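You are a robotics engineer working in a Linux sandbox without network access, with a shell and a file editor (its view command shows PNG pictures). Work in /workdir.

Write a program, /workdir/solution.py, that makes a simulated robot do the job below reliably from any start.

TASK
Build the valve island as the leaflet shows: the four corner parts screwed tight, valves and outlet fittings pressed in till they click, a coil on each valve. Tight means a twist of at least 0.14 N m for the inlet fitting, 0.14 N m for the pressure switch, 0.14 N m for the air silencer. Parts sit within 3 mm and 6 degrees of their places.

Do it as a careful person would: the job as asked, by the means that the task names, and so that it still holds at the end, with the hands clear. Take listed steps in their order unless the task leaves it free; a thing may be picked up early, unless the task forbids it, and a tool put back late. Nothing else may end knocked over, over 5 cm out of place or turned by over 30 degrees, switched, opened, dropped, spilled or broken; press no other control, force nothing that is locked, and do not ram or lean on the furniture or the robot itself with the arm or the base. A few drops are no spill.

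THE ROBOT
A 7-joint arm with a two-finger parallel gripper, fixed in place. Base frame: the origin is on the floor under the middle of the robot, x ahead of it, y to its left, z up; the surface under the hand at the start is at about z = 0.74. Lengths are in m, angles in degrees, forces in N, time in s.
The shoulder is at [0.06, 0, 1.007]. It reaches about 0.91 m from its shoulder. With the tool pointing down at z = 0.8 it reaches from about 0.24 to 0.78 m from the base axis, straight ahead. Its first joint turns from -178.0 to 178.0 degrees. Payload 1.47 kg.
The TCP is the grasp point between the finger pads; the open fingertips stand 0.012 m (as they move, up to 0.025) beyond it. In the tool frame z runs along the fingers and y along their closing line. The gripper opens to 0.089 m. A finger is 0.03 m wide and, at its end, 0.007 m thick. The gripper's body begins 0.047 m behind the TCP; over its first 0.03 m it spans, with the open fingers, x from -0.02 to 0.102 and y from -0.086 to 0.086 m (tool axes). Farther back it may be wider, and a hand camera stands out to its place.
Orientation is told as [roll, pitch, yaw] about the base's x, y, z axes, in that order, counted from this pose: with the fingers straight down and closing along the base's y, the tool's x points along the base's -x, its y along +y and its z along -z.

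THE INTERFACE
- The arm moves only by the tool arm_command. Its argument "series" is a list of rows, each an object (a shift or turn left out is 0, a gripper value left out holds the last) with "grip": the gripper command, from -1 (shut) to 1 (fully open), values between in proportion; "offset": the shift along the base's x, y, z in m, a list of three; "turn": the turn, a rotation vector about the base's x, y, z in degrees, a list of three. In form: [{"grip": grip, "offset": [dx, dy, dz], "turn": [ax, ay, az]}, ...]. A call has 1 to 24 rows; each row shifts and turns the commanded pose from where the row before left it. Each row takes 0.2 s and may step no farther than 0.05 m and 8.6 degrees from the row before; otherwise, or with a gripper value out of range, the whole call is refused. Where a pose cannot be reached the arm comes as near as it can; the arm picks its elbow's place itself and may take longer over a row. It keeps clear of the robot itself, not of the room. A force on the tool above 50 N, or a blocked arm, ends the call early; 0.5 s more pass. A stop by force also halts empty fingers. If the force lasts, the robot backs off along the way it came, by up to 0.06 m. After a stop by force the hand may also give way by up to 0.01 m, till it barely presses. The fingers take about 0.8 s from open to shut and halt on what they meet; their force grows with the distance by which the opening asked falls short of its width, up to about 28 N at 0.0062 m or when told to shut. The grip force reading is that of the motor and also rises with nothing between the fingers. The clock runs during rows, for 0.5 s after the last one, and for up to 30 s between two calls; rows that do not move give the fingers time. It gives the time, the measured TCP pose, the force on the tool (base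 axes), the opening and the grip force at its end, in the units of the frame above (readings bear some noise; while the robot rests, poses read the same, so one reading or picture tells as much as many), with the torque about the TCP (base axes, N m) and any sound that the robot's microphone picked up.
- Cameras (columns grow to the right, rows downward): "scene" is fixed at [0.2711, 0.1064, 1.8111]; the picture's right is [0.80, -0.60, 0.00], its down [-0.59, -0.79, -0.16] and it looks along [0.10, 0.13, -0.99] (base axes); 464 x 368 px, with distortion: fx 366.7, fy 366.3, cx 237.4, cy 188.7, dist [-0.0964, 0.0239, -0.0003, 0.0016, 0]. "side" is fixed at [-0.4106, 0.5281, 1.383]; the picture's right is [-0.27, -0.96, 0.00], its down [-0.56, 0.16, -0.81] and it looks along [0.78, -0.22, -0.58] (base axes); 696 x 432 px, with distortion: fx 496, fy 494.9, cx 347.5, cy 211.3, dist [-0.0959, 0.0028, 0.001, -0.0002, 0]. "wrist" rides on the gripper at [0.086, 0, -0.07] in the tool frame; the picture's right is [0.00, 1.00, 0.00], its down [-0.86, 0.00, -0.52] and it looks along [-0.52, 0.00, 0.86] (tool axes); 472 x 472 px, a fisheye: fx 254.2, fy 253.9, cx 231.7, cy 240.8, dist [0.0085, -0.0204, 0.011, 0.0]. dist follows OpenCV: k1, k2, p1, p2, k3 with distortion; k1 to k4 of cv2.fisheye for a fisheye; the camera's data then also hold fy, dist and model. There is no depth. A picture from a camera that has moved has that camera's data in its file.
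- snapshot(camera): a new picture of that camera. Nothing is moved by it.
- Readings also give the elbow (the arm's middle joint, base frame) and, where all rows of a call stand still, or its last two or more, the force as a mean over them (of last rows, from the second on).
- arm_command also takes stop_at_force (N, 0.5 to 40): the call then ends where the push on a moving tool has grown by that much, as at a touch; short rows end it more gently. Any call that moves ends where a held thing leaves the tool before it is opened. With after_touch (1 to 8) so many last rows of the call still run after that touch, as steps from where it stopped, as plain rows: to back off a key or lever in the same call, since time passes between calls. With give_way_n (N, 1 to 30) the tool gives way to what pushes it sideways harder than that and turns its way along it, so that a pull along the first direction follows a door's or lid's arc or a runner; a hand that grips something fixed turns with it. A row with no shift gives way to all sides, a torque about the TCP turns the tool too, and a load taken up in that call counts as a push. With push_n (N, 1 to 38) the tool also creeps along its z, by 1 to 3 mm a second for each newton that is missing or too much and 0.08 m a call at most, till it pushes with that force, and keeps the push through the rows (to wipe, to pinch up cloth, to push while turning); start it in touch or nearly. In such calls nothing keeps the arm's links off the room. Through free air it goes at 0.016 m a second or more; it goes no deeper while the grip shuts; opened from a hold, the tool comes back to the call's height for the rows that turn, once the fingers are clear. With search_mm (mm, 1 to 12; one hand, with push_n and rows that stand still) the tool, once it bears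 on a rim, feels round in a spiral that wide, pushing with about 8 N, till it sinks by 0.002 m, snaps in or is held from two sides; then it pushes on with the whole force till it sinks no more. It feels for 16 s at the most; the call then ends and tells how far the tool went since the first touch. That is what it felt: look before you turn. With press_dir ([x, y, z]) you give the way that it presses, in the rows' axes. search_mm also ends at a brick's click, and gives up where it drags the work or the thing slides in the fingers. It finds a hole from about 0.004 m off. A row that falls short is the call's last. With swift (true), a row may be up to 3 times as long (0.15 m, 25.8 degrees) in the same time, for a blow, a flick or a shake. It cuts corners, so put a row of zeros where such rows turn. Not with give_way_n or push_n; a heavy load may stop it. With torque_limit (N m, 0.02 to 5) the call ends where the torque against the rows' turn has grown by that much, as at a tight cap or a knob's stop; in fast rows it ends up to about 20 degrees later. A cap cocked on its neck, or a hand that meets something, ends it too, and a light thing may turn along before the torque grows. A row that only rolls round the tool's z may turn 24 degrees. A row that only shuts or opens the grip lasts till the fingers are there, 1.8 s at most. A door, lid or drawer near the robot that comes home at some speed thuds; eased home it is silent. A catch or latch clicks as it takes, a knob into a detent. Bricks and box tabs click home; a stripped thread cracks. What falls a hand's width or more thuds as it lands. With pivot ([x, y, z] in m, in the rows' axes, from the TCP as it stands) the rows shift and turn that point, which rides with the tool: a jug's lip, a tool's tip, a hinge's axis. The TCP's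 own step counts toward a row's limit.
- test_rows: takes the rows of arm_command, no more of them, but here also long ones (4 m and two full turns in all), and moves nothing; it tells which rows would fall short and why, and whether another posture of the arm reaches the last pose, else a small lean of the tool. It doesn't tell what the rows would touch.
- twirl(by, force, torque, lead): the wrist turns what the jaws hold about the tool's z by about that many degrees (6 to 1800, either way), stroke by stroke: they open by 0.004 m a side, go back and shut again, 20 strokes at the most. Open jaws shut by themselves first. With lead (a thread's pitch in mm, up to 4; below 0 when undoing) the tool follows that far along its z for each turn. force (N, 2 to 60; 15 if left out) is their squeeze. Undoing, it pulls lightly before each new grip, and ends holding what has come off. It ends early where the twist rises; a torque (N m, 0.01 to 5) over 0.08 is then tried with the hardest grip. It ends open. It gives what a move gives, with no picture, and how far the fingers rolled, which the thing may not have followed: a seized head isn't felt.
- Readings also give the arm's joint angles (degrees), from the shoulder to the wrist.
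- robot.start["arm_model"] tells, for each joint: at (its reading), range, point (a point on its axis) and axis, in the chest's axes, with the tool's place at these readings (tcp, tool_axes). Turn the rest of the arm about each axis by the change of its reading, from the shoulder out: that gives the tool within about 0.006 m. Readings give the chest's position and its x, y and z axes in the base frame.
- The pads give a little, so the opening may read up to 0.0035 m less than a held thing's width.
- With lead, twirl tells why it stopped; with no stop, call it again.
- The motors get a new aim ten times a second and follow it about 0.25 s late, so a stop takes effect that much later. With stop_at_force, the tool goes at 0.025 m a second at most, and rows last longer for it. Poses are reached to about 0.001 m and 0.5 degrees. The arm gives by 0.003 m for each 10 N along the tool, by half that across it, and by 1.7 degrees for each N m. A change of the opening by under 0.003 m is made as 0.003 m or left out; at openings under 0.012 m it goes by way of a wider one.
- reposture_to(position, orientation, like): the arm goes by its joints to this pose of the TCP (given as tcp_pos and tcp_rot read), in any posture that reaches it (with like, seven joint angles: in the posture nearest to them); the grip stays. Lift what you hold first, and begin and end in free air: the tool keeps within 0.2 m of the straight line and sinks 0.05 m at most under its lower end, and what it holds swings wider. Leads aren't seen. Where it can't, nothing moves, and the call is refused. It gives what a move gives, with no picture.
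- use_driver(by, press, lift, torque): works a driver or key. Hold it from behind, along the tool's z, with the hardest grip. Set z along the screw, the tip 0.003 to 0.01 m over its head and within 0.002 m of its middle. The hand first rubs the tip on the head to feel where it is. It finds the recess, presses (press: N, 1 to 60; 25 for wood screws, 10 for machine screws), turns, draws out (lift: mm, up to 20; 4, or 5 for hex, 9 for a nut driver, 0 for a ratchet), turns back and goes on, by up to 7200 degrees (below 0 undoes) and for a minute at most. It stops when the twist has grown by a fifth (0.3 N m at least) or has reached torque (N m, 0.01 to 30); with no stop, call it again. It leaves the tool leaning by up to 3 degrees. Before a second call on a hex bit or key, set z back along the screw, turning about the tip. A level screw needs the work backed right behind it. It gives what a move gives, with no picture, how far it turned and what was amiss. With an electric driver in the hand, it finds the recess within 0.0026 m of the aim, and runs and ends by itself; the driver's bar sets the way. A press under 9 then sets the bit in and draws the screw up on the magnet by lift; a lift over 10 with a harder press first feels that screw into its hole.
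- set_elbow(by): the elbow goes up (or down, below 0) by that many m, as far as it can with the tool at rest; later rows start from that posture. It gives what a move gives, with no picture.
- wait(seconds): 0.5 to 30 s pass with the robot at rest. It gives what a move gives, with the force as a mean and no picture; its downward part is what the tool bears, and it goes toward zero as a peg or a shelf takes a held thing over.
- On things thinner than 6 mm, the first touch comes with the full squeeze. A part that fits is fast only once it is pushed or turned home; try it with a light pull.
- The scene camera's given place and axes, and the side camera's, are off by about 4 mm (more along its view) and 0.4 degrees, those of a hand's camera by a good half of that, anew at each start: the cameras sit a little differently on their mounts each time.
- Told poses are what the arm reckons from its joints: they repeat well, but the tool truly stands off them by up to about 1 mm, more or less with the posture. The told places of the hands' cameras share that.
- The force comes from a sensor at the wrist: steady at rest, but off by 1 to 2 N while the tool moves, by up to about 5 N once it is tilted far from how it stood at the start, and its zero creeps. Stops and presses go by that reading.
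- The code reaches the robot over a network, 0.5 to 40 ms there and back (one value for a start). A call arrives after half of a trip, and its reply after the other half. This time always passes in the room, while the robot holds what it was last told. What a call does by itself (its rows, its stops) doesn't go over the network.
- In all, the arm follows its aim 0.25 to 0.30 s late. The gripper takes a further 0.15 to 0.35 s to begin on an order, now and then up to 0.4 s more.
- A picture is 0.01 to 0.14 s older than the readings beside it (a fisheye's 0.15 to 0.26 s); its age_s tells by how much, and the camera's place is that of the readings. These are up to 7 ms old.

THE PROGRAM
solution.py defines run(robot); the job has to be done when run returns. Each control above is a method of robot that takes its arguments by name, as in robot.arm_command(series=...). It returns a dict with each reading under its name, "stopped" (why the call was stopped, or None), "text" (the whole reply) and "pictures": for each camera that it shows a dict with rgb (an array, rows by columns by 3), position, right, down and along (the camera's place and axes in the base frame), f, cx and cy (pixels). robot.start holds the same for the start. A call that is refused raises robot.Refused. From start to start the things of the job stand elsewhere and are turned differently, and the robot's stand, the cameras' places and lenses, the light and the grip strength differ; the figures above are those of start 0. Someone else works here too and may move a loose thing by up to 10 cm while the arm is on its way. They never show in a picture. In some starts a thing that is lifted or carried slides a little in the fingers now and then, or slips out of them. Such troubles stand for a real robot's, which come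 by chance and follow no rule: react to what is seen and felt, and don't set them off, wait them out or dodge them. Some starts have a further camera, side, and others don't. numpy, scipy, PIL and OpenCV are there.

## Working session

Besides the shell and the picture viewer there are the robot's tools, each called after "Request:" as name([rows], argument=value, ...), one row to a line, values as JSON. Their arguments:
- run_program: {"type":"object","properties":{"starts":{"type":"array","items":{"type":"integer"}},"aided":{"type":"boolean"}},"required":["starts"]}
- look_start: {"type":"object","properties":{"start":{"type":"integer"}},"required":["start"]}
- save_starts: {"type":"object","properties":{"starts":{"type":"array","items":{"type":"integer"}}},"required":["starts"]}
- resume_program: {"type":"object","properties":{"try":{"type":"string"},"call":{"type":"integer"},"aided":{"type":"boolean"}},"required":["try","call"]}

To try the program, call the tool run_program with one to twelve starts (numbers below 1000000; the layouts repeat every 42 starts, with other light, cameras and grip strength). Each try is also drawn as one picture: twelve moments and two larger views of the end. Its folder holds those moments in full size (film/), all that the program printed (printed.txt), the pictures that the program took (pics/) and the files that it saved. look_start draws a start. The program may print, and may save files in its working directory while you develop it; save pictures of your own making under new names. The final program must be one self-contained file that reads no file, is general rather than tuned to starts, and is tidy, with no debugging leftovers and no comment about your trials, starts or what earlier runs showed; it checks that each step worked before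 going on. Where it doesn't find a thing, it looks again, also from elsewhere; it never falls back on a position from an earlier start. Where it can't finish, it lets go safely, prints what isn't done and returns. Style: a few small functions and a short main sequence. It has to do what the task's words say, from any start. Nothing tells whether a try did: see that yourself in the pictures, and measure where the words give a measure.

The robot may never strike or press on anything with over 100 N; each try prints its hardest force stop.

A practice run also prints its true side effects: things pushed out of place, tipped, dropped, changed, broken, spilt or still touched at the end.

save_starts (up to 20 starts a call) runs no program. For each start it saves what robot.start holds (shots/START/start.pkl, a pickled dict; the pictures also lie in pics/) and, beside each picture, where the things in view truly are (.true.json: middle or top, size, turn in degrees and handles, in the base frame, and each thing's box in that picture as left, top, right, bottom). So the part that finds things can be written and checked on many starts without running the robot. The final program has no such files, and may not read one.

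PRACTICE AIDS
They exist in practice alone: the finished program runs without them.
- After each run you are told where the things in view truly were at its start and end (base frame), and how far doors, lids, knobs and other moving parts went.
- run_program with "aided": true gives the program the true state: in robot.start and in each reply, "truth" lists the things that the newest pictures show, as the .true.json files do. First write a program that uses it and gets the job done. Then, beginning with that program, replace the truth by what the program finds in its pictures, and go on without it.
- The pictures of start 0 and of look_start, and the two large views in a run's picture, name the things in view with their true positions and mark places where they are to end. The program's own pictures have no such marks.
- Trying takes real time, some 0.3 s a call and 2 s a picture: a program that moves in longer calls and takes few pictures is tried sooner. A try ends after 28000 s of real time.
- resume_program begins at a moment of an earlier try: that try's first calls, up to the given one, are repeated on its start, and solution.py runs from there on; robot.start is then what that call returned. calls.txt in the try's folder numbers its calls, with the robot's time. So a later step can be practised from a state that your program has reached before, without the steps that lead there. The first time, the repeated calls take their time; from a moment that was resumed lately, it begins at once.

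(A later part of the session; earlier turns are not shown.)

```bash
cd /workdir; cat src/a_geo.py src/b_view.py
```

```text
"""Builds the valve island from wrist-camera pictures. Lengths are in mm, angles in degrees."""
from collections import namedtuple
from contextlib import suppress
from functools import cached_property, lru_cache

import cv2
import numpy as np
from scipy.ndimage import map_coordinates
from scipy.spatial.transform import Rotation

def log(*a): pass  #DEV
# ---------------------------------------------------------------- geometry

X, Y, Z = np.eye(3)
FINGERS_DOWN = np.diag([-1.0, 1.0, -1.0])


def unit(v):
    return v / (np.linalg.norm(v, axis=-1, keepdims=True) + 1e-12)


def turn(vector):
    """Rotation matrices from rotation vectors in degrees."""
    vector = np.asarray(vector, float)
    flat = Rotation.from_rotvec(vector.reshape(-1, 3), degrees=True).as_matrix()
    return flat.reshape(vector.shape + (3,))


def about(axis, angle):
    return turn(np.multiply.outer(angle, axis))


def swing(a, b):
    """The shortest rotation that takes direction a to direction b."""
    axis = np.cross(a, b) + 1e-9 * np.cross(a, [0.6, 0.8, 0])
    angle = np.degrees(np.arccos(np.clip(np.sum(a * b, -1, keepdims=True), -1, 1)))
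    return turn(axis / (np.linalg.norm(axis, axis=-1, keepdims=True) + 1e-30) * angle)


def pose(p=(0, 0, 0), R=np.eye(3)):
    p = np.asarray(p, float)
    T = np.zeros(np.broadcast_shapes(p.shape[:-1], R.shape[:-2]) + (4, 4))
    T[..., :3, :3], T[..., :3, 3], T[..., 3, 3] = R, p, 1
    return T


def apply(T, points):
    if T.ndim == 3 and points.ndim == 2:
        rows = T[:, :3].reshape(-1, 4).astype(np.float32) @ np.c_[points, np.ones(len(points))].T.astype(np.float32)
        return rows.reshape(len(T), 3, len(points)).swapaxes(1, 2)
    return points @ np.swapaxes(T[..., :3, :3], -1, -2) + T[..., None, :3, 3]


def spot(T, point):
    return T[..., :3, :3] @ np.asarray(point, float) + T[..., :3, 3]


def grid(*axes):
    return np.stack(np.meshgrid(*axes, indexing="ij"), -1).reshape(-1, len(axes)).astype(float)


def spread(half, step):
    """Evenly spaced values that fill the range from -half to half."""
    n = max(1, round(2 * half / step))
    return ((np.arange(n) + 0.5) / n * 2 - 1) * half


def directions(n):
    z, angle = spread(1, 2 / n), np.arange(n) * 2.39996
    return np.c_[np.sqrt(1 - z * z) * np.cos(angle), np.sqrt(1 - z * z) * np.sin(angle), z]


# ---------------------------------------------------------------- shapes

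# Colours as fractions of a tray's white, then how widely their brightness and their hue vary.
COLOURS = {
    "table": (0.55, 0.585, 0.575, 0.26, 0.025), "white": (0.92, 0.92, 0.92, 0.18, 0.025), "plate": (0.85, 0.85, 0.88, 0.25, 0.03),
    "steel": (0.68, 0.67, 0.64, 0.5, 0.04), "shade": (0.54, 0.53, 0.5, 0.2, 0.03), "black": (0.25, 0.25, 0.25, 0.4, 0.05), "orange": (0.9, 0.48, 0.25, 0.25, 0.07),
    "blue": (0.26, 0.39, 0.7, 0.3, 0.07), "green": (0.27, 0.5, 0.3, 0.3, 0.06), "red": (0.72, 0.26, 0.24, 0.3, 0.06),
    "teal": (0.21, 0.5, 0.53, 0.3, 0.06), "purple": (0.48, 0.35, 0.63, 0.3, 0.05), "yellow": (0.93, 0.79, 0.28, 0.2, 0.08),
    "brass": (0.55, 0.42, 0.15, 0.35, 0.07), "bronze": (0.59, 0.49, 0.38, 0.35, 0.04), "copper": (0.56, 0.35, 0.19, 0.4, 0.07),
    "hand": (0.08, 0.08, 0.08, 0.4, 0.1),
}
NAMES = list(COLOURS)
NEUTRAL = _, WHITE, PLATE, STEEL, SHADE = list(range(5))
BLACK, HAND = NAMES.index("black"), NAMES.index("hand")
PALETTE, SHADING = np.hsplit(np.array(list(COLOURS.values())), [3])
SIGHTS = directions(300)


class Shape:
    """Rods and blocks along z. A piece is (colour, z0, z1, radius or half sides[, x, y])."""

    def __init__(self, *pieces, step=2.0):
        self.pieces = pieces = [(*piece, 0, 0)[:6] for piece in pieces]
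        self.step = step
        self.colour = np.array([NAMES.index(p[0]) for p in pieces])
        self.round = np.array([np.isscalar(p[3]) for p in pieces])
        self.centre = np.array([(x, y, (z0 + z1) / 2) for _, z0, z1, _, x, y in pieces], float)
        self.half = np.array([(*np.broadcast_to(size, 2), (z1 - z0) / 2) for _, z0, z1, size, _, _ in pieces], float)

    def __getstate__(self): return {k: v for k, v in self.__dict__.items() if k not in ("skin", "hull")}  #DEV
    def plus(self, other, at):
        """This shape with another one standing at a point of it."""
        moved = [(colour, z0 + at[2], z1 + at[2], size, x + at[0], y + at[1]) for colour, z0, z1, size, x, y in other.pieces]
        return Shape(*self.pieces, *moved, step=self.step)

    @cached_property
    def middle(self):
        volumes = self.half.prod(1)
        return volumes @ self.centre / volumes.sum()

    def rim(self, k, step):
        """Points and outward normals round the cross-section of a piece."""
        a, b, _ = self.half[k]
        if self.round[k]:
            normals = about(Z, spread(180, min(24, np.degrees(step / a)))) @ X
            return a * normals, normals
        ends, sides = grid(spread(a, step), [-b, b], [0]), grid([-a, a], spread(b, step), [0])
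        return np.vstack([ends, sides]), np.vstack([np.sign(ends) * Y, np.sign(sides) * X])

    @cached_property
    def hull(self):
        """Points all over the outside, for collision checks."""
        found = []
        for k, (centre, (a, b, c)) in enumerate(zip(self.centre, self.half)):
            step = max(self.step, min(a, b, c) / 1.5)
            rim, heights = self.rim(k, step)[0], np.linspace(-c, c, int(2 * c / step) + 2)
            if not self.round[k]:
                rim = np.vstack([rim, grid([-a, a], [-b, b], [0])])
            found += [centre + rim + z * Z for z in heights] + [centre + rim / 2 + z * Z for z in (-c, c)]
        return np.vstack(found)

    @cached_property
    def skin(self):
        """For each of the SIGHTS: evenly spread points that show from there, their colours and the area of each."""
        middle, thing = (self.hull.min(0) + self.hull.max(0)) / 2, Thing("", np.eye(4), self)
        radius, n = np.linalg.norm(self.hull - middle, axis=1).max(), np.arange(1500)
        disc = radius * np.sqrt(n / len(n))[:, None] * np.c_[np.cos(2.39996 * n), np.sin(2.39996 * n), 0 * n]
        points, colours, areas = [], [], []
        for sight in SIGHTS:
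            eye = middle + 250 * sight
            rays = middle + disc @ swing(Z, sight).T - eye
            depth, piece, colour = cast([thing], eye, rays)
            hits = np.flatnonzero(piece >= 0)
            chosen = hits[np.argsort(colour[hits], kind="stable")][np.linspace(0, len(hits) - 1, 120).astype(int)]
            points.append(eye + rays[chosen] * depth[chosen, None])
            colours.append(colour[chosen])
            areas.append(np.pi * radius ** 2 * len(hits) / len(n) / len(chosen))
        return np.array(points), np.array(colours), np.array(areas)

    def lit(self, T, points, colour):
        """The colours of points on the shape at pose T: a white block is in shade except where it faces up."""
        if SHADE not in self.colour:
            return colour
        block = (self.colour == SHADE).argmax()
        normals = np.trunc((points - self.centre[block]) / self.half[block] * 1.001)
        return np.where((colour == SHADE) & (np.sum(normals * T[..., None, 2, :3], -1) > 0.5), WHITE, colour)

    def edges(self, eye):
        """Points, tangents and piece numbers of all lines that may show as edges from the eye."""
        found = []
        for k, (centre, (a, b, c)) in enumerate(zip(self.centre, self.half)):
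            points, normals = self.rim(k, self.step)
            found += [(centre + points + z * Z, np.cross(Z, normals), k) for z in ([c] if c < 0.5 else [-c, c])]
            if c >= 1:
                ray = eye - centre
                angle = np.arctan2(ray[1], ray[0]) + np.arccos(min(1, a / (np.hypot(*ray[:2]) + 1e-9))) * np.array([-1, 1])
                corners = a * np.c_[np.cos(angle), np.sin(angle), [0, 0]] if self.round[k] else grid([-a, a], [-b, b], [0])
                points = (corners[:, None] + np.outer(spread(c, self.step), Z)).reshape(-1, 3)
                found.append((centre + points, 0 * points + Z, k))
        return (np.vstack([f[0] for f in found]), np.vstack([f[1] for f in found]),
                np.concatenate([np.full(len(f[0]), f[2]) for f in found]))


class Thing:
    def __init__(self, kind, T, shape=None):
        self.kind, self.T, self.shape = kind, T, shape or SHAPES[kind]
        self.family = kind.split(" ")[-1]

    @property
    def middle(self):
        return spot(self.T, self.shape.middle)

    def is_near(self, points, distance):
        return any(np.linalg.norm(self.middle - point) < distance for point in points)


def cast(things, eye, rays):
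    """Follows rays to the first piece they meet: gives distance (in ray lengths), piece number and colour."""
    R = np.concatenate([np.repeat(t.T[None, :3, :3], len(t.shape.half), 0) for t in things])
    centre = np.concatenate([apply(t.T, t.shape.centre) for t in things]) - eye
    half, rod, colour = (np.concatenate([getattr(t.shape, name) for t in things]) for name in ("half", "round", "colour"))
    middle = unit(rays.mean(0))
    cone = np.arccos(np.clip(unit(rays) @ middle, -1, 1)).max()
    size = np.linalg.norm(half, axis=1) / np.linalg.norm(centre, axis=1)
    near = np.flatnonzero((np.arccos(np.clip(unit(centre) @ middle, -1, 1)) < cone + np.arcsin(np.minimum(size, 1))) | (size > 1))
    near = np.union1d(near, [0])
    o, d, half = -(centre[near, None] @ R[near]), rays @ R[near] + 1e-9, half[near, None]
    enter, leave = -o / d - np.abs(half / d), -o / d + np.abs(half / d)
    a, b = d[..., 0] ** 2 + d[..., 1] ** 2, o[..., 0] * d[..., 0] + o[..., 1] * d[..., 1]
    square = b * b - a * (o[..., 0] ** 2 + o[..., 1] ** 2 - half[..., 0] ** 2)
    root = np.sign(square) * np.sqrt(np.abs(square))
    enter = np.maximum(enter[..., 2], np.where(rod[near, None], (-b - root) / a, enter[..., :2].max(-1)))
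    leave = np.minimum(leave[..., 2], np.where(rod[near, None], (-b + root) / a, leave[..., :2].min(-1)))
    depth = np.where((enter < leave) & (enter > 0), enter, np.inf)
    first, depth = near[depth.argmin(0)], depth.min(0)
    return depth, np.where(depth < np.inf, first, -1), np.where(depth < np.inf, colour[first], 0)


def fitting(colour):
    return Shape(("steel", 0, 9, 5), ("steel", 9, 14, 7), (colour, 14, 29.3, 7))


def valve(colour):
    return Shape(("black", 0, 9, 3.5, 0, 12), ("black", 0, 9, 5, 0, -12), ("black", 9, 15.5, (11, 27)),
                 (colour, 15.5, 42.5, (11, 27)), ("steel", 42.5, 69, 4, 0, 12), ("yellow", 42.5, 43.4, 3, 0, -15), step=2.5)


STATIONS = (-63, -21, 21, 63)
RINGS = [(colour, x, y) for colour, y in (("orange", 52), ("blue", -52)) for x in STATIONS]
SHAPES = {
    "silencer": Shape(("brass", 0, 9, 5), ("brass", 9, 17, 11.8), ("bronze", 17, 33, 10.6), ("bronze", 33, 49, 10.1)),
    "inlet": Shape(("steel", 0, 9, 5), ("steel", 9, 27, 12), ("steel", 27, 34.3, 10.8), ("purple", 34.3, 38.5, 10.4)),
    "switch": Shape(("steel", 0, 9, 5), ("steel", 9, 20, 12), ("teal", 20, 52, 12)),
    "orange fitting": fitting("orange"), "blue fitting": fitting("blue"),
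    "green valve": valve("green"), "white valve": valve("shade"), "red valve": valve("red"),
    "coil": Shape(("black", 0, 8.7, 11.2), ("copper", 8.7, 13.3, 11.2), ("black", 13.3, 22, 11.2)),
    "manifold": Shape(("plate", -27, 0, (135, 68)), *[(colour, 0, 0.02, 9.6, x, y) for colour, x, y in RINGS],
                      *[("plate", 0, 0.04, 7.8, x, y) for _, x, y in RINGS], step=8),
    "tray": Shape(("white", -16, 0, (130, 140)), step=10),
    "leaflet": Shape(("white", -3, 0, (210, 148.5), 0, 148.5), step=10),
}
TABLE = 740.0
RESTING = {"manifold": pose([0, 0, TABLE + 27]), "tray": pose([0, 0, TABLE + 16]),
           "leaflet": pose([0, 0, TABLE + 4], about(X, 60))}


def fingertip(width):
    """How far the fingertips stand beyond the TCP."""
    return np.sqrt(55.0 ** 2 - (width / 2 - 8.9) ** 2) - 30


@lru_cache(None)
def hand(width, whole=True):
    """The fingers in tool axes; the whole hand also has the gripper's body and the camera."""
    tip, inner = fingertip(width), width / 2
    finger = [(tip - 40, tip, 15.3, 0, 7), (tip - 40, tip - 11, 9, 7, 13), (tip - 47, tip - 34, 16, 0, 22),
              (tip - 57, tip - 47, 18, -4, 38), (-70, tip - 57, 18, -inner, min(53, 88 - inner))]
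    fingers = [("hand", z0, z1, (half, (y1 - y0) / 2), 0, side * (inner + (y0 + y1) / 2))
               for z0, z1, half, y0, y1 in finger for side in (-1, 1)]
    body = [("hand", -100, -47, (31, 55), 5, 0), ("hand", -150, -100, (42, 57)), ("hand", -250, -150, 52),
            ("hand", -120, -73, (19, 25), -43, 0), ("hand", -125, -75, (22, 10), 52, 0), ("hand", -90, -46, (21, 20), 86, 0)]
    return Shape(*fingers, *(body if whole else []), step=3)


# ---------------------------------------------------------------- pictures


def tool_pose(reading):
    R = Rotation.from_euler("xyz", reading["tcp_rot"], degrees=True).as_matrix() @ FINGERS_DOWN
    return pose(np.array(reading["tcp_pos"]) * 1000, R)


class Camera:
    """The wrist camera: its lens, its pose on the hand and its white balance."""

    def __init__(self, reading):
        data = reading["pictures"]["wrist"]
        self.focal, self.centre = np.array([data["f"], data["fy"]]), np.array([data["cx"], data["cy"]])
        self.bend, self.white = np.r_[data["dist"][::-1], 1], np.full(3, 180.0)
        told = pose(np.array(data["position"]) * 1000, np.array([data["right"], data["down"], data["along"]]).T)
        self.mount = np.linalg.inv(tool_pose(reading)) @ told


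class View:
    """One wrist picture with the hand's pose at which it was taken."""

    def __init__(self, camera, reading, rgb):
        self.camera, self.rgb = camera, cv2.GaussianBlur(rgb.astype(np.float32), (0, 0), 0.6)
        self.hand = Thing("hand", tool_pose(reading), hand(round(reading["width"] * 1000), False))
        self.raw = rgb  #DEV

    @property
    def T(self):
        return self.hand.T @ self.camera.mount

    @property
    def eye(self):
        return self.T[:3, 3]

    def project(self, points):
        T = self.T
        q = (points - T[:3, 3]) @ T[:3, :3]
        r = np.hypot(q[..., 0], q[..., 1]) + 1e-9
        angle = np.minimum(np.arctan2(r, q[..., 2]), 1.3)
        scale = angle * np.polyval(self.camera.bend, angle * angle) / r
        return q[..., :2] * scale[..., None] * self.camera.focal + self.camera.centre

    def rays(self, pixels):
        xy = (pixels - self.camera.centre) / self.camera.focal
        r = np.linalg.norm(xy, axis=-1, keepdims=True)
        angle = r / np.polyval(self.camera.bend, r * r)
        return np.concatenate([unit(xy) * np.sin(angle), np.cos(angle)], -1) @ self.T[:3, :3].T

    def shows(self, pixels):
        """Whether pixels lie in the lens's circle and above the gripper's body."""
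        u, v = pixels[..., 0], pixels[..., 1]
        return (u > 3) & (u < 468) & (v > 3) & (v < 385) & (np.linalg.norm(pixels - self.camera.centre, axis=-1) < 265)

    def sample(self, pixels):
        return np.stack([map_coordinates(self.rgb[..., c], [pixels[..., 1], pixels[..., 0]], order=1, mode="nearest")
                         for c in range(3)], -1) / self.camera.white


def match_edges(thing, view, others, reach, pieces=None):
    """Looks for the thing's edges within reach pixels of where they should show.

    Gives the model points, the pixels found, the edge normals and the weights of the matches."""
    eye = view.eye
    local, tangent, piece = thing.shape.edges(spot(np.linalg.inv(thing.T), eye))
    rays = apply(thing.T, local) - eye
    distance = np.linalg.norm(rays, axis=1)
    aside = unit(np.cross(tangent @ thing.T[:3, :3].T, rays)) * distance[:, None] / 450
    pairs = np.vstack([rays + aside, rays - aside])
    depth, hit, colour = cast([thing, view.hand, *others], eye, pairs)
    colour = thing.shape.lit(thing.T, apply(np.linalg.inv(thing.T), eye + pairs * np.minimum(depth, 9)[:, None]), colour)
    depth, hit, colour = (a.reshape(2, -1) for a in (depth, hit, colour))
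    pixel = view.project(eye + rays)
    change = PALETTE[colour[0]] - PALETTE[colour[1]]
    tinted = np.isin(colour, NEUTRAL, invert=True).any(0)
    usable = ((hit == piece).any(0) & ((depth.min(0) - 1) * distance > -5) & view.shows(pixel)
              & (np.linalg.norm(change, axis=1) > 0.2) & (colour != HAND).all(0)
              & (tinted | (colour != STEEL).all(0)))
    if pieces is not None:
        usable &= np.isin(piece, pieces)
    local, pixel, change = local[usable], pixel[usable], change[usable]
    normal = unit(view.project(eye + (rays + aside)[usable]) - pixel)
    steps = np.arange(-np.ceil(reach) - 1, np.ceil(reach) + 1.1, 0.5)
    profile = np.einsum("nsc,nc->ns", view.sample(pixel[:, None] + steps[:, None] * normal[:, None]), unit(change))
    slope, steps = profile[:, 2:] - profile[:, :-2], steps[1:-1]
    left, middle, right = slope[:, :-2], slope[:, 1:-1], slope[:, 2:]
    peaks = np.where((middle >= left) & (middle >= right), np.maximum(middle, 0), 0)
    best = np.arange(len(peaks)), (peaks * np.exp(-(steps[1:-1] / reach) ** 2)).argmax(1)
    shift = steps[1:-1][best[1]] + np.clip((right - left)[best] / (4 * (2 * middle - left - right)[best] + 1e-9), -0.25, 0.25)
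    weight = np.clip(peaks[best] / np.linalg.norm(change, axis=1) / 0.12, 0, 1) ** 2
    return local, pixel + shift[:, None] * normal, normal, weight


def misfit(T, views, matches):
    """Distances in pixels between the model's edges and the matched ones."""
    return np.concatenate([np.sum((view.project(apply(T, local)) - pixel) * normal, 1)
                           for view, (local, pixel, normal, _) in zip(views, matches)])


def nudged(T, step, centre=(0, 0, 0), axes=np.eye(3)):
    """A pose shifted by step[:3] and turned by step[3:] about one of its points."""
    R = turn(step[..., 3:] @ axes.T) @ T[..., :3, :3]
    return pose(spot(T, centre) + step[..., :3] @ axes.T - R @ np.asarray(centre, float), R)


def fit(thing, views, others, freedom, reaches=(4, 2, 1.5), pieces=None, axes=np.eye(3), camera=None):
    """Moves the thing onto its edges in the views, within the given six spreads; a camera is calibrated along with it.

    Gives the share of the expected edges that were found."""
    start, centre, mount = thing.T, thing.shape.middle, camera and camera.mount
    freedom = np.r_[freedom, [2, 2, 2, 0.3, 0.3, 0.3] if camera else []]
    free = np.flatnonzero(freedom)
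    values = np.zeros(len(free))

    def errors(values):
        step = np.zeros(12)
        step[free] = values * freedom[free]
        thing.T = nudged(start, step[:6], centre, axes)
        if camera:
            camera.mount = nudged(mount, step[6:])
        return misfit(thing.T, views, matches)

    for reach in reaches:
        matches = [match_edges(thing, view, others, reach, pieces) for view in views]
        weight = np.concatenate([m[3] for m in matches])
        if len(weight) < 8:
            return 0.0
        for _ in range(4):
            error = errors(values)
            slopes = np.stack([(errors(values + 1e-3 * e) - error) / 1e-3 for e in np.eye(len(free))], 1)
            pull = slopes.T * weight / (1 + (error / (0.3 * reach)) ** 2) ** 2
            values = values - np.linalg.solve(pull @ slopes + np.eye(len(free)), pull @ error + values)
        error = errors(values)
    return float(np.mean(weight * np.exp(-error ** 2)))


def climb(score, poses, spreads, centre=(0, 0, 0), keep=8, rounds=6, tries=30):
    """Improves the best of many poses by ever smaller random steps. Gives poses and scores, best first."""
    values = np.concatenate([score(poses[i:i + 4000]) for i in range(0, len(poses), 4000)])
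    best = np.argsort(-values)[:keep]
    poses, random = poses[best], np.random.default_rng(0)
    for k in range(rounds):
        steps = random.normal(size=(tries, 6)) * spreads * 0.7 ** k
        steps[0] = 0
        trials = nudged(poses[:, None], steps, centre)
        values = score(trials.reshape(-1, 4, 4)).reshape(len(poses), tries)
        poses = trials[np.arange(len(poses)), values.argmax(1)]
    order = np.argsort(-values.max(1))
    return poses[order], values.max(1)[order]


# ---------------------------------------------------------------- finding the manifold, the trays and the leaflet


def outline_score(kind, views, band=7):
    """Scores poses by how much brighter the picture is just inside the thing's top edge than just outside it."""
    shape = SHAPES[kind]
    (a, b, c), centre = shape.half[0], shape.centre[0]
    side = np.repeat([X, Y, -X, -Y], 6, 0)
    rim = centre + c * Z + (side + np.cross(Z, side) * np.tile(spread(1, 1 / 3), 4)[:, None]) * [a, b, 0]
    points = np.vstack([rim - band * side, rim + (band + c) * side])
    pictures = []
    for view in views:
        light = np.log(cv2.GaussianBlur(view.rgb.mean(2), (0, 0), 1.5) + 9)
        pixels = grid(np.arange(0, 472, 4), np.arange(0, 472, 4))[:, ::-1]
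        clear = view.shows(pixels) & (cast([view.hand], view.eye, view.rays(pixels))[1] < 0)
        clear = cv2.erode(clear.reshape(118, 118).astype(np.uint8), np.ones((3, 3))).repeat(4, 0).repeat(4, 1)
        pictures.append(np.where(clear, light, np.nan))

    def score(poses):
        total, seen = 0, 0
        for view, light in zip(views, pictures):
            u, v = np.moveaxis(view.project(apply(poses, points)).round().astype(int).clip(0, 471), -1, 0)
            contrast = (light[v, u][:, :24] - light[v, u][:, 24:]).clip(-0.25, 0.25) * 4
            total, seen = total + np.nan_to_num(contrast), seen + np.isfinite(contrast)
        return (total / (seen + 0.2)).mean(1)
    return score


def flat_poses(kind, frame, xs, ys, yaws):
    x, y, yaw = grid(xs, ys, yaws).T
    return frame @ pose(np.c_[x, y, 0 * x], about(Z, yaw)) @ RESTING[kind]


SLIDING = (20, 20, 0, 0, 0, 10)
RING_PIECES = range(1, 17)


def colour_score(shape, view):
    """Scores poses by how well the tops of the shape's coloured rods and blocks show in their colours."""
    chosen = np.flatnonzero(np.isin(shape.colour, [*NEUTRAL, BLACK], invert=True) & (shape.half[:, 2] > 2))
    tops = shape.centre[chosen] + shape.half[chosen] * Z
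    maps = np.array([cv2.GaussianBlur(cv2.dilate(cv2.medianBlur(m, 3), np.ones((5, 5))), (0, 0), 3) for m in likeness(view.rgb / view.camera.white)])

    def score(poses):
        u, v = np.moveaxis(view.project(apply(poses, tops)).round().astype(int).clip(0, 471), -1, 0)
        return maps[shape.colour[chosen], v, u].sum(1) / 255 / (len(chosen) + 4)
    return score


def right_way_round(manifold, view):
    """Whether the rings that should be orange are redder than those that should be blue."""
    circle = about(Z, np.arange(0, 360, 20)) @ X * 8.7
    red, _, blue = view.sample(view.project(apply(manifold.T, np.vstack([circle + [x, y, 0] for _, x, y in RINGS])))).T
    orange_side, blue_side = np.log((red + 0.05) / (blue + 0.05)).reshape(2, -1).mean(1)
    return orange_side > blue_side


def find_manifold(view, frame, shape):
    """The manifold somewhere round the frame's origin, a bright slab whose rings and mounted parts fit, and its score."""
    span, outline, colours = np.arange(-192, 193, 12), outline_score("manifold", [view]), colour_score(shape, view)
    poses, _ = climb(lambda T: outline(T) + 2 * colours(T), flat_poses("manifold", frame, span, span, np.arange(0, 360, 6)),
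                     (6, 6, 0, 0, 0, 3), keep=24)
    tried, found = [], []
    for T in poses:
        if all(np.abs(apply(T, 100 * np.eye(3)) - apply(other, 100 * np.eye(3))).max() > 12 for other in tried):
            thing = Thing("manifold", T, shape)
            fit(thing, [view], [], SLIDING, (6, 3), [0, *range(RING_PIECES.stop, len(shape.half))])
            edges = fit(thing, [view], [], SLIDING, (3, 2, 1.5), range(1, len(shape.half)))
            tried.append(T)
            found.append((thing, edges * right_way_round(thing, view) * (1 + outline(thing.T[None])[0] + 2 * colours(thing.T[None])[0])))
    log("  options", [(float(round(q, 2)), t.T[:2, 3].round().tolist()) for t, q in sorted(found, key=lambda pair: -pair[1])[:3]])  #DEV
    return max(found, key=lambda pair: pair[1])


def find_slab(kind, views, frame, xs, ys, yaws, others):
    poses, _ = climb(outline_score(kind, views), flat_poses(kind, frame, xs, ys, yaws), (6, 6, 0, 0, 0, 2))
    thing = Thing(kind, poses[0])
    if fit(thing, views, others, SLIDING, (6, 3, 2)) < 0.2:
        raise Trouble(f"a {kind} was not found")
    return thing
```

```bash
cd /workdir; cat src/c_find.py src/d_arm.py
```

```text
# ---------------------------------------------------------------- finding the parts

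PIXELS = np.dstack(np.meshgrid(np.arange(472), np.arange(386)))
SUNK = 9
KEY_COLOURS = {"silencer": ["bronze", "brass"], "inlet": ["purple"], "switch": ["teal"], "orange fitting": ["orange"],
               "blue fitting": ["blue"], "green valve": ["green"], "red valve": ["red"], "white valve": ["black", "yellow"],
               "coil": ["black"]}
IMPORTANCE = np.array([{"yellow": 6, "copper": 2, "purple": 2, "steel": 0.6}.get(name, 1) for name in NAMES])


def likeness(rgb):
    """From 0 to 255: how well each pixel suits each of the COLOURS, compared with the one that it suits best."""
    light, scores = np.log(rgb + 0.05).astype(np.float32), []
    for wanted, (shade, hue) in zip(np.log(PALETTE + 0.05), SHADING):
        tint = wanted - wanted.mean() + [1e-6, 0, -1e-6]
        axes = np.array([np.full(3, 1 / 3), unit(tint), unit(np.cross(tint, [1, 1, 1]))])
        axes /= np.array([[shade], [hue + 0.22 * np.linalg.norm(tint)], [hue]])
        error = light @ axes.T.astype(np.float32) - (axes @ wanted).astype(np.float32)
        scores.append(float(np.log(abs(np.linalg.det(axes)))) - 0.5 * np.einsum("...k,...k", error, error))
    scores = np.array(scores, np.float32)
    for colour, alike in ((PLATE, NEUTRAL), (STEEL, [STEEL, SHADE]), (BLACK, [BLACK, HAND])):
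        scores[colour] = scores[alike].max(0)
    return (255 * np.exp(np.maximum(scores - np.maximum(scores.max(0), -3), -9))).astype(np.uint8)


def find_table(views, middle):
    """The rectangle round all that has the table's colour."""
    points, votes = middle * [1, 1, 0] + grid(spread(800, 8), spread(800, 8), [TABLE]), 0
    for view in views:
        pixels = view.project(points)
        near = view.shows(pixels) & (np.linalg.norm(points - view.eye, axis=1) < 700)
        votes = votes + near * (likeness(view.sample(pixels))[NAMES.index("table")] - 100.0)
    mask = cv2.morphologyEx((votes > 0).reshape(200, 200).astype(np.uint8), cv2.MORPH_OPEN, np.ones((3, 3)))
    _, labels, stats, _ = cv2.connectedComponentsWithStats(mask)
    largest = labels.ravel() == 1 + stats[1:, cv2.CC_STAT_AREA].argmax()
    (x, y), (a, b), yaw = cv2.minAreaRect(points[largest, :2].astype(np.float32))
    return Thing("table", pose([x, y, TABLE], about(Z, yaw)), Shape(("table", -20, 0, (a / 2 - 4, b / 2 - 4)), step=40))


class Backdrop:
    """What a view would show of the known things alone: their distance and colour at each pixel."""

    def __init__(self, view, things):
        self.view, self.things = view, things
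        self.rays, self.likeness = view.rays(PIXELS).astype(np.float32), likeness(view.rgb[:386] / view.camera.white)
        self.depth, self.colour = np.where(view.shows(PIXELS), np.inf, 0), np.zeros(PIXELS.shape[:2], np.uint8)
        for thing in (view.hand, *things):
            self.add(thing)
        self.depth[np.isinf(self.depth)] = 0

    def add(self, thing):
        pixels = self.view.project(apply(thing.T, thing.shape.hull))
        (u0, v0), (u1, v1) = np.clip([pixels.min(0) - 2, pixels.max(0) + 3], 0, PIXELS[-1, -1] + 1).astype(int)
        for v in range(v0, v1, 48):
            for u in range(u0, u1, 48):
                tile = np.s_[v:min(v + 48, v1), u:min(u + 48, u1)]
                depth, _, colour = (a.reshape(self.depth[tile].shape) for a in cast([thing], self.view.eye, self.rays[tile].reshape(-1, 3)))
                nearer = depth < self.depth[tile]
                self.depth[tile][nearer] = 0 if thing.kind in ("hand", "leaflet", "aside") else depth[nearer]
                self.colour[tile][nearer] = colour[nearer]

    def gain(self, colour, v, u):
        """From -1 to 1: how much better the colour numbers explain the pixels than the known things do."""
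        suited = self.likeness[colour, v, u] / 255
        return suited - np.maximum(self.likeness[self.colour[v, u], v, u] / 255, 0.5 - suited)

    def sights(self, poses, shape):
        toward = np.einsum("ni,nij->nj", self.view.eye - spot(poses, shape.middle), poses[:, :3, :3])
        return (toward @ SIGHTS.T).argmax(1)

    def evidence(self, poses, shape):
        """For each pose of a shape: the area for it less the area against it, the area that can tell, and the share in sight."""
        local, colour, area = (table[self.sights(poses, shape)] for table in shape.skin)
        points, colour = apply(poses, local), shape.lit(poses, local, colour)
        u, v = np.moveaxis(self.view.project(points).round().astype(int).clip(0, PIXELS[-1, -1]), -1, 0)
        shown = np.linalg.norm(points - self.view.eye, axis=-1) < self.depth[v, u] + 1
        weight = shown * area[:, None] * IMPORTANCE[colour]
        telling = colour != self.colour[v, u]
        return np.array([np.sum(self.gain(colour, v, u) * weight, 1), np.sum(weight * telling, 1), shown.mean(1)])

    def blobs(self, colour):
        """Rays to unexplained spots of a colour that are about as large as a part."""
        mask = (self.gain(NAMES.index(colour), PIXELS[..., 1], PIXELS[..., 0]) > 0.5) & (self.depth > 0) & (self.depth < 450)
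        mask = cv2.morphologyEx(mask.astype(np.uint8), cv2.MORPH_OPEN, np.ones((2, 2)))
        _, labels, stats, centres = cv2.connectedComponentsWithStats(mask)
        areas = np.bincount(labels.ravel(), (self.depth.ravel() / self.view.camera.focal[0]) ** 2)
        least = 12 if colour == "yellow" else 45
        return self.view.rays(centres[1:][(areas[1:] > least) & (areas[1:] < 4000)])


@lru_cache(None)
def postures(kind):
    """Turns in which a part may be found; first those in which it rests on a flat top."""
    yaws = about(Z, np.arange(0, 360, 15))[:, None]
    if "valve" in kind:
        resting = yaws @ turn([[0, 0, 0], [90, 0, 0], [-90, 0, 0], [0, 90, 0], [0, -90, 0]])
        return resting.reshape(-1, 3, 3), (yaws @ swing(directions(50)[10:], Z)).reshape(-1, 3, 3)
    return np.vstack([yaws[:, 0] @ about(Y, 90), about(Y, [0, 180])]), (yaws @ about(Y, [30, 60, 120])).reshape(-1, 3, 3)


def guesses(kind, colour, eye, ray):
    """Poses that would show a part's colour along a ray: the resting ones and the leaning ones."""
    shape, found = SHAPES[kind], []
    for turns, levels in zip(postures(kind), ([0, 16 - SUNK, 16, 27 - SUNK, 27, 60.5], [0])):
        points, colours, _ = (table[(-ray @ turns @ SIGHTS.T).argmax(1)] for table in shape.skin)
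        share = (colours == NAMES.index(colour))[..., None] + 1e-6
        anchor = (turns @ (np.sum(points * share, 1) / share.sum(1))[..., None])[..., 0]
        height = TABLE + np.c_[levels] - (turns[:, 2] @ shape.hull.T).min(1) + anchor[:, 2]
        found.append(pose(eye + ray * ((height - eye[2]) / ray[2])[..., None] - anchor, turns).reshape(-1, 4, 4))
    return found


def hovering(poses, shape, ground):
    """How far poses are from resting on the ground; upright parts may also sit in a hole."""
    gap = ground.gap(apply(poses, shape.hull[::5]))
    in_hole = (poses[:, 2, 2] > 0.98) & (poses[:, 2, 3] > TABLE + 4) & (gap < -SUNK / 2)
    return np.abs(gap + SUNK * in_hole)


def quality_of(part, backdrops):
    gain, area, share = sum(backdrop.evidence(part.T[None], part.shape) for backdrop in backdrops)[:, 0]
    return min(1, gain / (area + 50)) * min(1, share / 0.6)


def settle(kind, resting, leaning, backdrops, ground):
    """The part in that pose near the given ones which explains the pictures best, and its score."""
    shape = SHAPES[kind]
    centre = shape.middle

    def score(poses):
        gain = sum(backdrop.evidence(poses, shape)[0] for backdrop in backdrops) / len(backdrops)
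        return gain - 20 * np.clip(hovering(poses, shape, ground) - 1, 0, None)

    off = hovering(resting, shape, ground)
    poses, scores = climb(score, resting[off <= max(2, off.min())], (3, 3, 0, 0, 0, 8), centre, keep=6, rounds=5, tries=20)
    if quality_of(Thing(kind, poses[0]), backdrops) > 0.2:
        others, gains = climb(score, np.vstack([poses[:2], leaning]), (3, 3, 3, 10, 10, 10), centre, keep=6, rounds=7)
        if gains[0] > 1.1 * scores[0] + 15:
            poses, scores = others, gains
    return Thing(kind, poses[0]), scores[0]


def showing(backdrops, point, most=4):
    """The backdrops that give the best sight of a point."""
    found = []
    for backdrop in backdrops:
        u, v = backdrop.view.project(point).round().astype(int).clip(0, PIXELS[-1, -1])
        distance = np.linalg.norm(point - backdrop.view.eye)
        if backdrop.depth[v, u] > distance - 15:
            found.append((distance, backdrop))
    return [backdrop for _, backdrop in sorted(found, key=lambda pair: pair[0])[:most]]


def candidates(kind, backdrops, ground):
    """Parts of a kind that might explain the unexplained spots, each with its score and the backdrops that show it."""
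    found, tried = [], []
    for backdrop in backdrops:
        eye = backdrop.view.eye
        for colour in KEY_COLOURS[kind]:
            for ray in backdrop.blobs(colour):
                if not tried or np.isinf(cast(tried, eye, ray[None])[0][0]):
                    near = showing(backdrops, eye + ray * (TABLE + 25 - eye[2]) / ray[2]) or [backdrop]
                    part, score = settle(kind, *guesses(kind, colour, eye, ray), near, ground)
                    quality = quality_of(part, near)
                    tried += [part] if quality > 0.5 else []
                    found += [(score * quality, part, near)] if quality > 0.25 else []
    return found


def find_parts(wanted, backdrops, ground, table, others, trust):
    """Finds as many of the wanted kinds (a list with repeats) as the backdrops leave unexplained, clear ones first."""
    wanted, found = list(wanted), []
    options = [option for kind in sorted(set(wanted)) for option in candidates(kind, backdrops, ground)]
    for least in (0.35, 0.2):
        for _, part, near in sorted(options, key=lambda option: -option[0] * trust(option[1])):
            on_table = (np.abs(spot(np.linalg.inv(table.T), part.middle)) < table.shape.half[0])[:2].all()
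            if part.kind not in wanted or not on_table or any(overlap(part, other) > 0.2 for other in others + found):
                continue
            part.quality, views = quality_of(part, near), [backdrop.view for backdrop in near]
            if part.quality > 0.25 and refine(part, views, [*backdrops[0].things, *found], ground) * min(1, trust(part)) > least:
                found.append(part)
                wanted.remove(part.kind)
                for backdrop in backdrops if wanted else []:
                    backdrop.add(part)
    return found


def overlap(part, other):
    """The share of a part's outside that lies within another part."""
    offsets = np.abs(apply(np.linalg.inv(other.T) @ part.T, part.shape.hull)[:, None] - other.shape.centre)
    return (offsets < other.shape.half).all(2).any(1).mean()


def at_rest(part, ground):
    """The nearest pose in which the part rests squarely on the ground or in a hole."""
    up = part.T[2, :3]
    rests = np.vstack([X, -X, Y, -Y, Z] if part.family == "valve" else [unit(up * [1, 1, 0]), Z, -Z])
    centre = part.shape.middle
    T = nudged(part.T, np.zeros(6), centre)
    T[:3, :3] = swing(T[:3, :3] @ rests[(rests @ up).argmax()], Z) @ T[:3, :3]
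    T[:3, 3] += spot(part.T, centre) - spot(T, centre)
    gap = ground.gap(apply(T, part.shape.hull))
    T[2, 3] -= gap + (SUNK if T[2, 2] > 0.99 and T[2, 3] - gap > TABLE + SUNK and gap < -SUNK / 2 and part.kind != "coil" else 0)
    return T


def leans(part, rest, things, ground):
    """Whether a part's pose is far from any rest, or the part has something beside it to lean on."""
    hull = apply(part.T, part.shape.hull)
    around = ground.at(hull[:, None] + 5 * np.array([X, -X, Y, -Y]))
    neighbours = [apply(other.T, other.shape.hull[::3]) for other in things if other.family in GRIP_ZONE and np.linalg.norm(other.middle - part.middle) < 70]
    return (part.T[2, :3] @ rest[2, :3] < np.cos(np.radians(14)) or np.ptp(around) > 5
            or any(np.linalg.norm(hull[::3, None] - points, axis=2).min() < 4 for points in neighbours))


def refine(part, views, others, ground):
    """Fits a part to its edges, at rest unless leaning suits them clearly better. Gives the share of edges found."""
    leaning = Thing(part.kind, part.T)
    free = fit(leaning, views, others, (4, 4, 3, 8, 8, 10), (4, 2, 1.5))
    rests = [at_rest(part, ground), at_rest(leaning, ground)]
    rests = [Thing(part.kind, T) for T in rests[:1 + (np.abs(rests[0] - rests[1]).max() > 1)]]
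    square, k = max((fit(rest, views, others, (4, 4, 0.3, 0.3, 0.3, 10), (4, 2, 1.5)), k) for k, rest in enumerate(rests))
    part.T = rests[k].T
    if free > 1.15 * square + 0.03 and leans(leaning, part.T, others, ground):
        sunk = -ground.gap(apply(leaning.T, part.shape.hull))
        if sunk > 1 and leaning.T[2, 2] < 0.8:
            toward = unit(views[-1].eye - leaning.middle)
            leaning.T = pose(toward * min(sunk - 0.5, 5)) @ leaning.T
            free = fit(leaning, views, others, (1, 1, 0.2, 1, 1, 3), (2, 1.5))
        part.T = leaning.T if free > 1.15 * square + 0.03 else part.T
    if part.kind == "coil" and part.T[2, 2] < 0:
        part.T = part.T @ pose(22 * Z, about(X, 180))
    part.info = (square, free)  #DEV
    return max(square, free)

# ---------------------------------------------------------------- moving

AXIS = np.array([60.0, 0.0, 0.0])
OPEN = 88.8


class Trouble(Exception):
    """A step that did not work out."""


class Relief:
    """The height of the highest thing over every square millimetre."""
    CORNER, SIZE = (-500, -900), (1700, 2100)

    def __init__(self, things, grow=0):
        self.z = np.full(self.SIZE, TABLE, np.float32)
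        for thing in things:
            (x, y), patch = self.patch(thing.shape, thing.T.tobytes())
            window = self.z[x:x + patch.shape[0], y:y + patch.shape[1]]
            np.maximum(window, patch, out=window)
        self.z = (cv2.dilate if grow >= 0 else cv2.erode)(self.z, np.ones((2 * abs(grow) + 1,) * 2))

    @classmethod
    @lru_cache(60)
    def patch(cls, shape, packed_pose):
        thing = Thing("", np.frombuffer(packed_pose).reshape(4, 4), shape)
        hull = apply(thing.T, shape.hull)[:, :2] - cls.CORNER
        low, high = (np.clip(v, 0, cls.SIZE).astype(int) for v in (hull.min(0) - 1, hull.max(0) + 3))
        points = grid(np.arange(low[0], high[0]), np.arange(low[1], high[1]), [0]) + np.r_[cls.CORNER, 0]
        eye = points.mean(0) + 1e6 * Z
        depth = np.concatenate([cast([thing], eye, row - eye)[0] for row in np.array_split(points, len(points) // 2000 + 1)])
        return low, (1e6 * (1 - np.minimum(depth, 1))).reshape(high - low).astype(np.float32)

    def at(self, points):
        x, y = ((points[..., k] + (0.5 - self.CORNER[k])).astype(np.int32) for k in (0, 1))
        return self.z.take(x * self.SIZE[1] + y, mode="clip")

    def gap(self, points):
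        """How far each set of points stays above everything."""
        return (points[..., 2] - self.at(points)).min(-1)


def to_polar(T):
    """Azimuth, radius and height of tool poses, then yaw from the azimuth, roll and tilt."""
    x, y, z = np.moveaxis(T[..., :3, 3] - AXIS, -1, 0)
    azimuth = np.degrees(np.arctan2(y, x))
    yaw, roll, tilt = Rotation.from_matrix(T[..., :3, :3] @ FINGERS_DOWN).as_euler("ZXY", degrees=True).T
    return np.stack([azimuth, np.hypot(x, y), z, (yaw - azimuth) % 360, roll, tilt], -1)


def from_polar(values):
    azimuth, radius, z, yaw, roll, tilt = np.moveaxis(np.asarray(values, float), -1, 0)
    p = AXIS + about(Z, azimuth) @ X * radius[..., None] + np.multiply.outer(z, Z)
    return pose(p, about(Z, azimuth + yaw) @ about(X, roll) @ about(Y, tilt) @ FINGERS_DOWN)


def between(corners, step=47, angle=8.2):
    """Tool poses along a chain of polar corners, no more than a row apart."""
    poses = []
    for a, b in zip(corners[:-1], corners[1:]):
        fine = from_polar(np.linspace(a, b, 21))
        way = np.linalg.norm(np.diff(fine[:, :3, 3], axis=0), axis=1).max()
        roll = np.degrees(Rotation.from_matrix(fine[1:, :3, :3] @ fine[:-1, :3, :3].transpose(0, 2, 1)).magnitude()).max()
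        poses += list(from_polar(np.linspace(a, b, int(np.ceil(20 * max(way / step, roll / angle) - 1e-3)) + 1))[1:])
    return np.array(poses or [from_polar(corners[-1])])


class Kinematics:
    def __init__(self, start):
        model, chest, origin = start["arm_model"], np.array(start["chest axes"]).T, np.array(start["chest position"])
        self.at, self.limits = np.array(model["at"]), np.array(model["range"]).T
        self.points, self.axes = (np.array(model["point"]) @ chest.T + origin) * 1000, unit(np.array(model["axis"]) @ chest.T)
        self.tool = pose((chest @ model["tcp"] + origin) * 1000, chest @ np.array(model["tool_axes"]).T)

    def forward(self, q):
        T, points, axes = np.tile(np.eye(4), (len(q), 1, 1)), [], []
        for point, axis, angle in zip(self.points, self.axes, (q - self.at).T):
            points.append(spot(T, point))
            axes.append(T[:, :3, :3] @ axis)
            R = about(axis, angle)
            T = T @ pose(point - R @ point, R)
        return T @ self.tool, np.stack(points, 1), np.stack(axes, 1)

    def solve(self, poses):
        """Joint angles with the elbow up, a strain (infinite where out of reach) and points round the wrist."""
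        wrist, polar = poses[:, :3, 3] - 230 * poses[:, :3, 2] - AXIS, to_polar(poses)
        q = np.tile([0.0, 10, 0, 105, 0, 65, 0], (len(poses), 1))
        q[:, 0] = np.degrees(np.arctan2(wrist[:, 1], wrist[:, 0]))
        q[:, 6] = 180 - polar[:, 3]
        moving = [0, 1, 3, 4, 5, 6]
        for _ in range(16):
            T, points, axes = self.forward(q)
            twist = Rotation.from_matrix(poses[:, :3, :3] @ T[:, :3, :3].transpose(0, 2, 1)).as_rotvec()
            error = np.hstack([(poses - T)[:, :3, 3] / 300, twist])
            J = np.concatenate([np.cross(axes, T[:, None, :3, 3] - points) / 300, axes], 2)[:, moving]
            step = np.linalg.solve(J @ J.transpose(0, 2, 1) + 1e-3 * np.eye(6), J @ error[..., None])[..., 0]
            q[:, moving] += np.degrees(step / np.maximum(1, np.abs(step).max(1, keepdims=True) / 0.4))
        excess = np.c_[(np.abs(q[:, 6]) - 125) / 40, (np.abs(q[:, 4]) - 60) / 50, (45 - q[:, 5]) / 30,
                       (q[:, 5] - 115) / 25, (55 - q[:, 3]) / 22, (q[:, 3] - 145) / 34].clip(0)
        fine = (np.linalg.norm(error, axis=1) < 3e-3) & (excess.max(1) < 1)
        joints = np.stack([points[:, 6], points[:, 5], 0.7 * points[:, 5] + 0.3 * points[:, 3]], 1)
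        return q, np.where(fine, (excess ** 2).sum(1), np.inf), (joints[:, :, None] + 60 * directions(20)).reshape(len(q), -1, 3)


class Arm:
    """Moves the tool through poses and keeps the newest reading."""

    def __init__(self, robot):
        self.robot, self.reading, self.aim = robot, robot.start, tool_pose(robot.start)
        self.kinematics, self.heard = Kinematics(robot.start), ""

    @property
    def T(self):
        return tool_pose(self.reading)

    @property
    def width(self):
        return self.reading["width"] * 1000

    @property
    def force(self):
        return np.array(self.reading.get("mean force", self.reading["contact_force"]))

    def send(self, name, **arguments):
        self.reading = getattr(self.robot, name)(**arguments)
        self.heard += self.reading["text"].partition("heard")[2].split("\n")[0]
        if "left the tool" in (self.reading["stopped"] or ""):
            self.aim = self.T
            raise Trouble("the part slipped out of the jaws")

    def call(self, name, **arguments):
        """Calls a control that leaves the arm wherever it ends."""
        self.send(name, **arguments)
        self.aim = self.T
        return self.reading["stopped"] or ""

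    def follow(self, poses, width=None, rest=0, **options):
        """Steps through the poses; gives the reason if that ended early."""
        rows = []
        for T in poses:
            twist = Rotation.from_matrix(T[:3, :3] @ self.aim[:3, :3].T).as_rotvec(degrees=True)
            rows.append({"offset": ((T - self.aim)[:3, 3] / 1000).tolist(), "turn": twist.tolist()})
            self.aim = T
        rows += [{} for _ in range(rest)]
        if width is not None:
            rows[0]["grip"] = float(np.clip(2 * width / OPEN - 1, -1, 1))
        for first in range(0, len(rows), 24):
            self.send("arm_command", series=rows[first:first + 24], **options)
            if self.reading["stopped"] or "out of reach" in self.reading["text"]:
                self.aim = self.T
                return self.reading["stopped"] or "out of reach"
        return None

    def shift(self, by, step=40, **options):
        n = int(np.linalg.norm(by) / step) + 1
        return self.follow(pose(np.outer(np.arange(1, n + 1) / n, by)) @ self.aim, **options)

    def settle(self):
        """In free air: takes half of the difference between the measured pose and the aim as lasting."""
        twist = Rotation.from_matrix(self.T[:3, :3] @ self.aim[:3, :3].T).as_rotvec(degrees=True)
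        self.aim = nudged(self.aim, np.r_[(self.T - self.aim)[:3, 3], twist] / 2)

    def grip(self, width):
        self.follow([], width, rest=1)

    def push(self, force, twist=0.0):
        """Presses along the tool and yields to the sides; a twist to and fro lets a chamfer find its way."""
        swings = (0, 0, 0, 0, 0, 0, 1, 1, -1, -1, -1, -1, 1, 1, 0, 0) if twist else (0,) * 10
        self.call("arm_command", series=[{"turn": [0, 0, twist * k]} for k in swings], push_n=force, give_way_n=1)

    def raise_elbow(self):
        """Undoes the elbow's drift to the side."""
        q = self.kinematics.solve(self.aim[None])[0]
        sag = self.kinematics.forward(q)[1][0, 3, 2] - self.reading["elbow"][2] * 1000
        if sag > 12:
            aim = self.aim
            self.call("set_elbow", by=min(0.3, sag / 1000))
            log("elbow", round(sag), self.reading["joint angles"][2], (self.T - aim)[:3, 3].round(1))  #DEV
            self.follow([aim], rest=2)

    def repost(self, T):
        """Goes to a pose in free air by the joints, ending with the elbow up."""
        q = self.kinematics.solve(T[None])[0][0]
        angles = Rotation.from_matrix(T[:3, :3] @ FINGERS_DOWN).as_euler("xyz", degrees=True)
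        self.call("reposture_to", position=(T[:3, 3] / 1000).tolist(), orientation=angles.tolist(), like=q.tolist())

    def route(self, start, goal, relief, points):
        """Poses from start to goal that carry the points (tool axes) over everything, or None."""
        a, b = to_polar(start), to_polar(goal)
        hubs = [np.r_[v[0], np.clip(v[1], 300, 600), v[2], np.clip(v[3], 35, 325), 0, 0] for v in (a, b)]
        upright = np.abs(np.r_[a[4:], b[4:]]).max() < 20 or abs(a[3] - b[3]) < 40
        for middle in ([[], hubs] if upright else [hubs]):
            corners = np.array([a, *middle, b])
            lift = max(0, 8 - relief.gap(apply(between(corners, 14, 4), points)).min())
            poses = between(np.vstack([a, corners + lift * np.eye(6)[2], b]) if lift else corners)
            q, strain, wrist = self.kinematics.solve(poses)
            if np.isfinite(strain[min(2, len(poses) - 1):]).all() and relief.gap(wrist).min() > 0 and poses[:, 2, 3].max() < 1150:
                return poses
        return None
```

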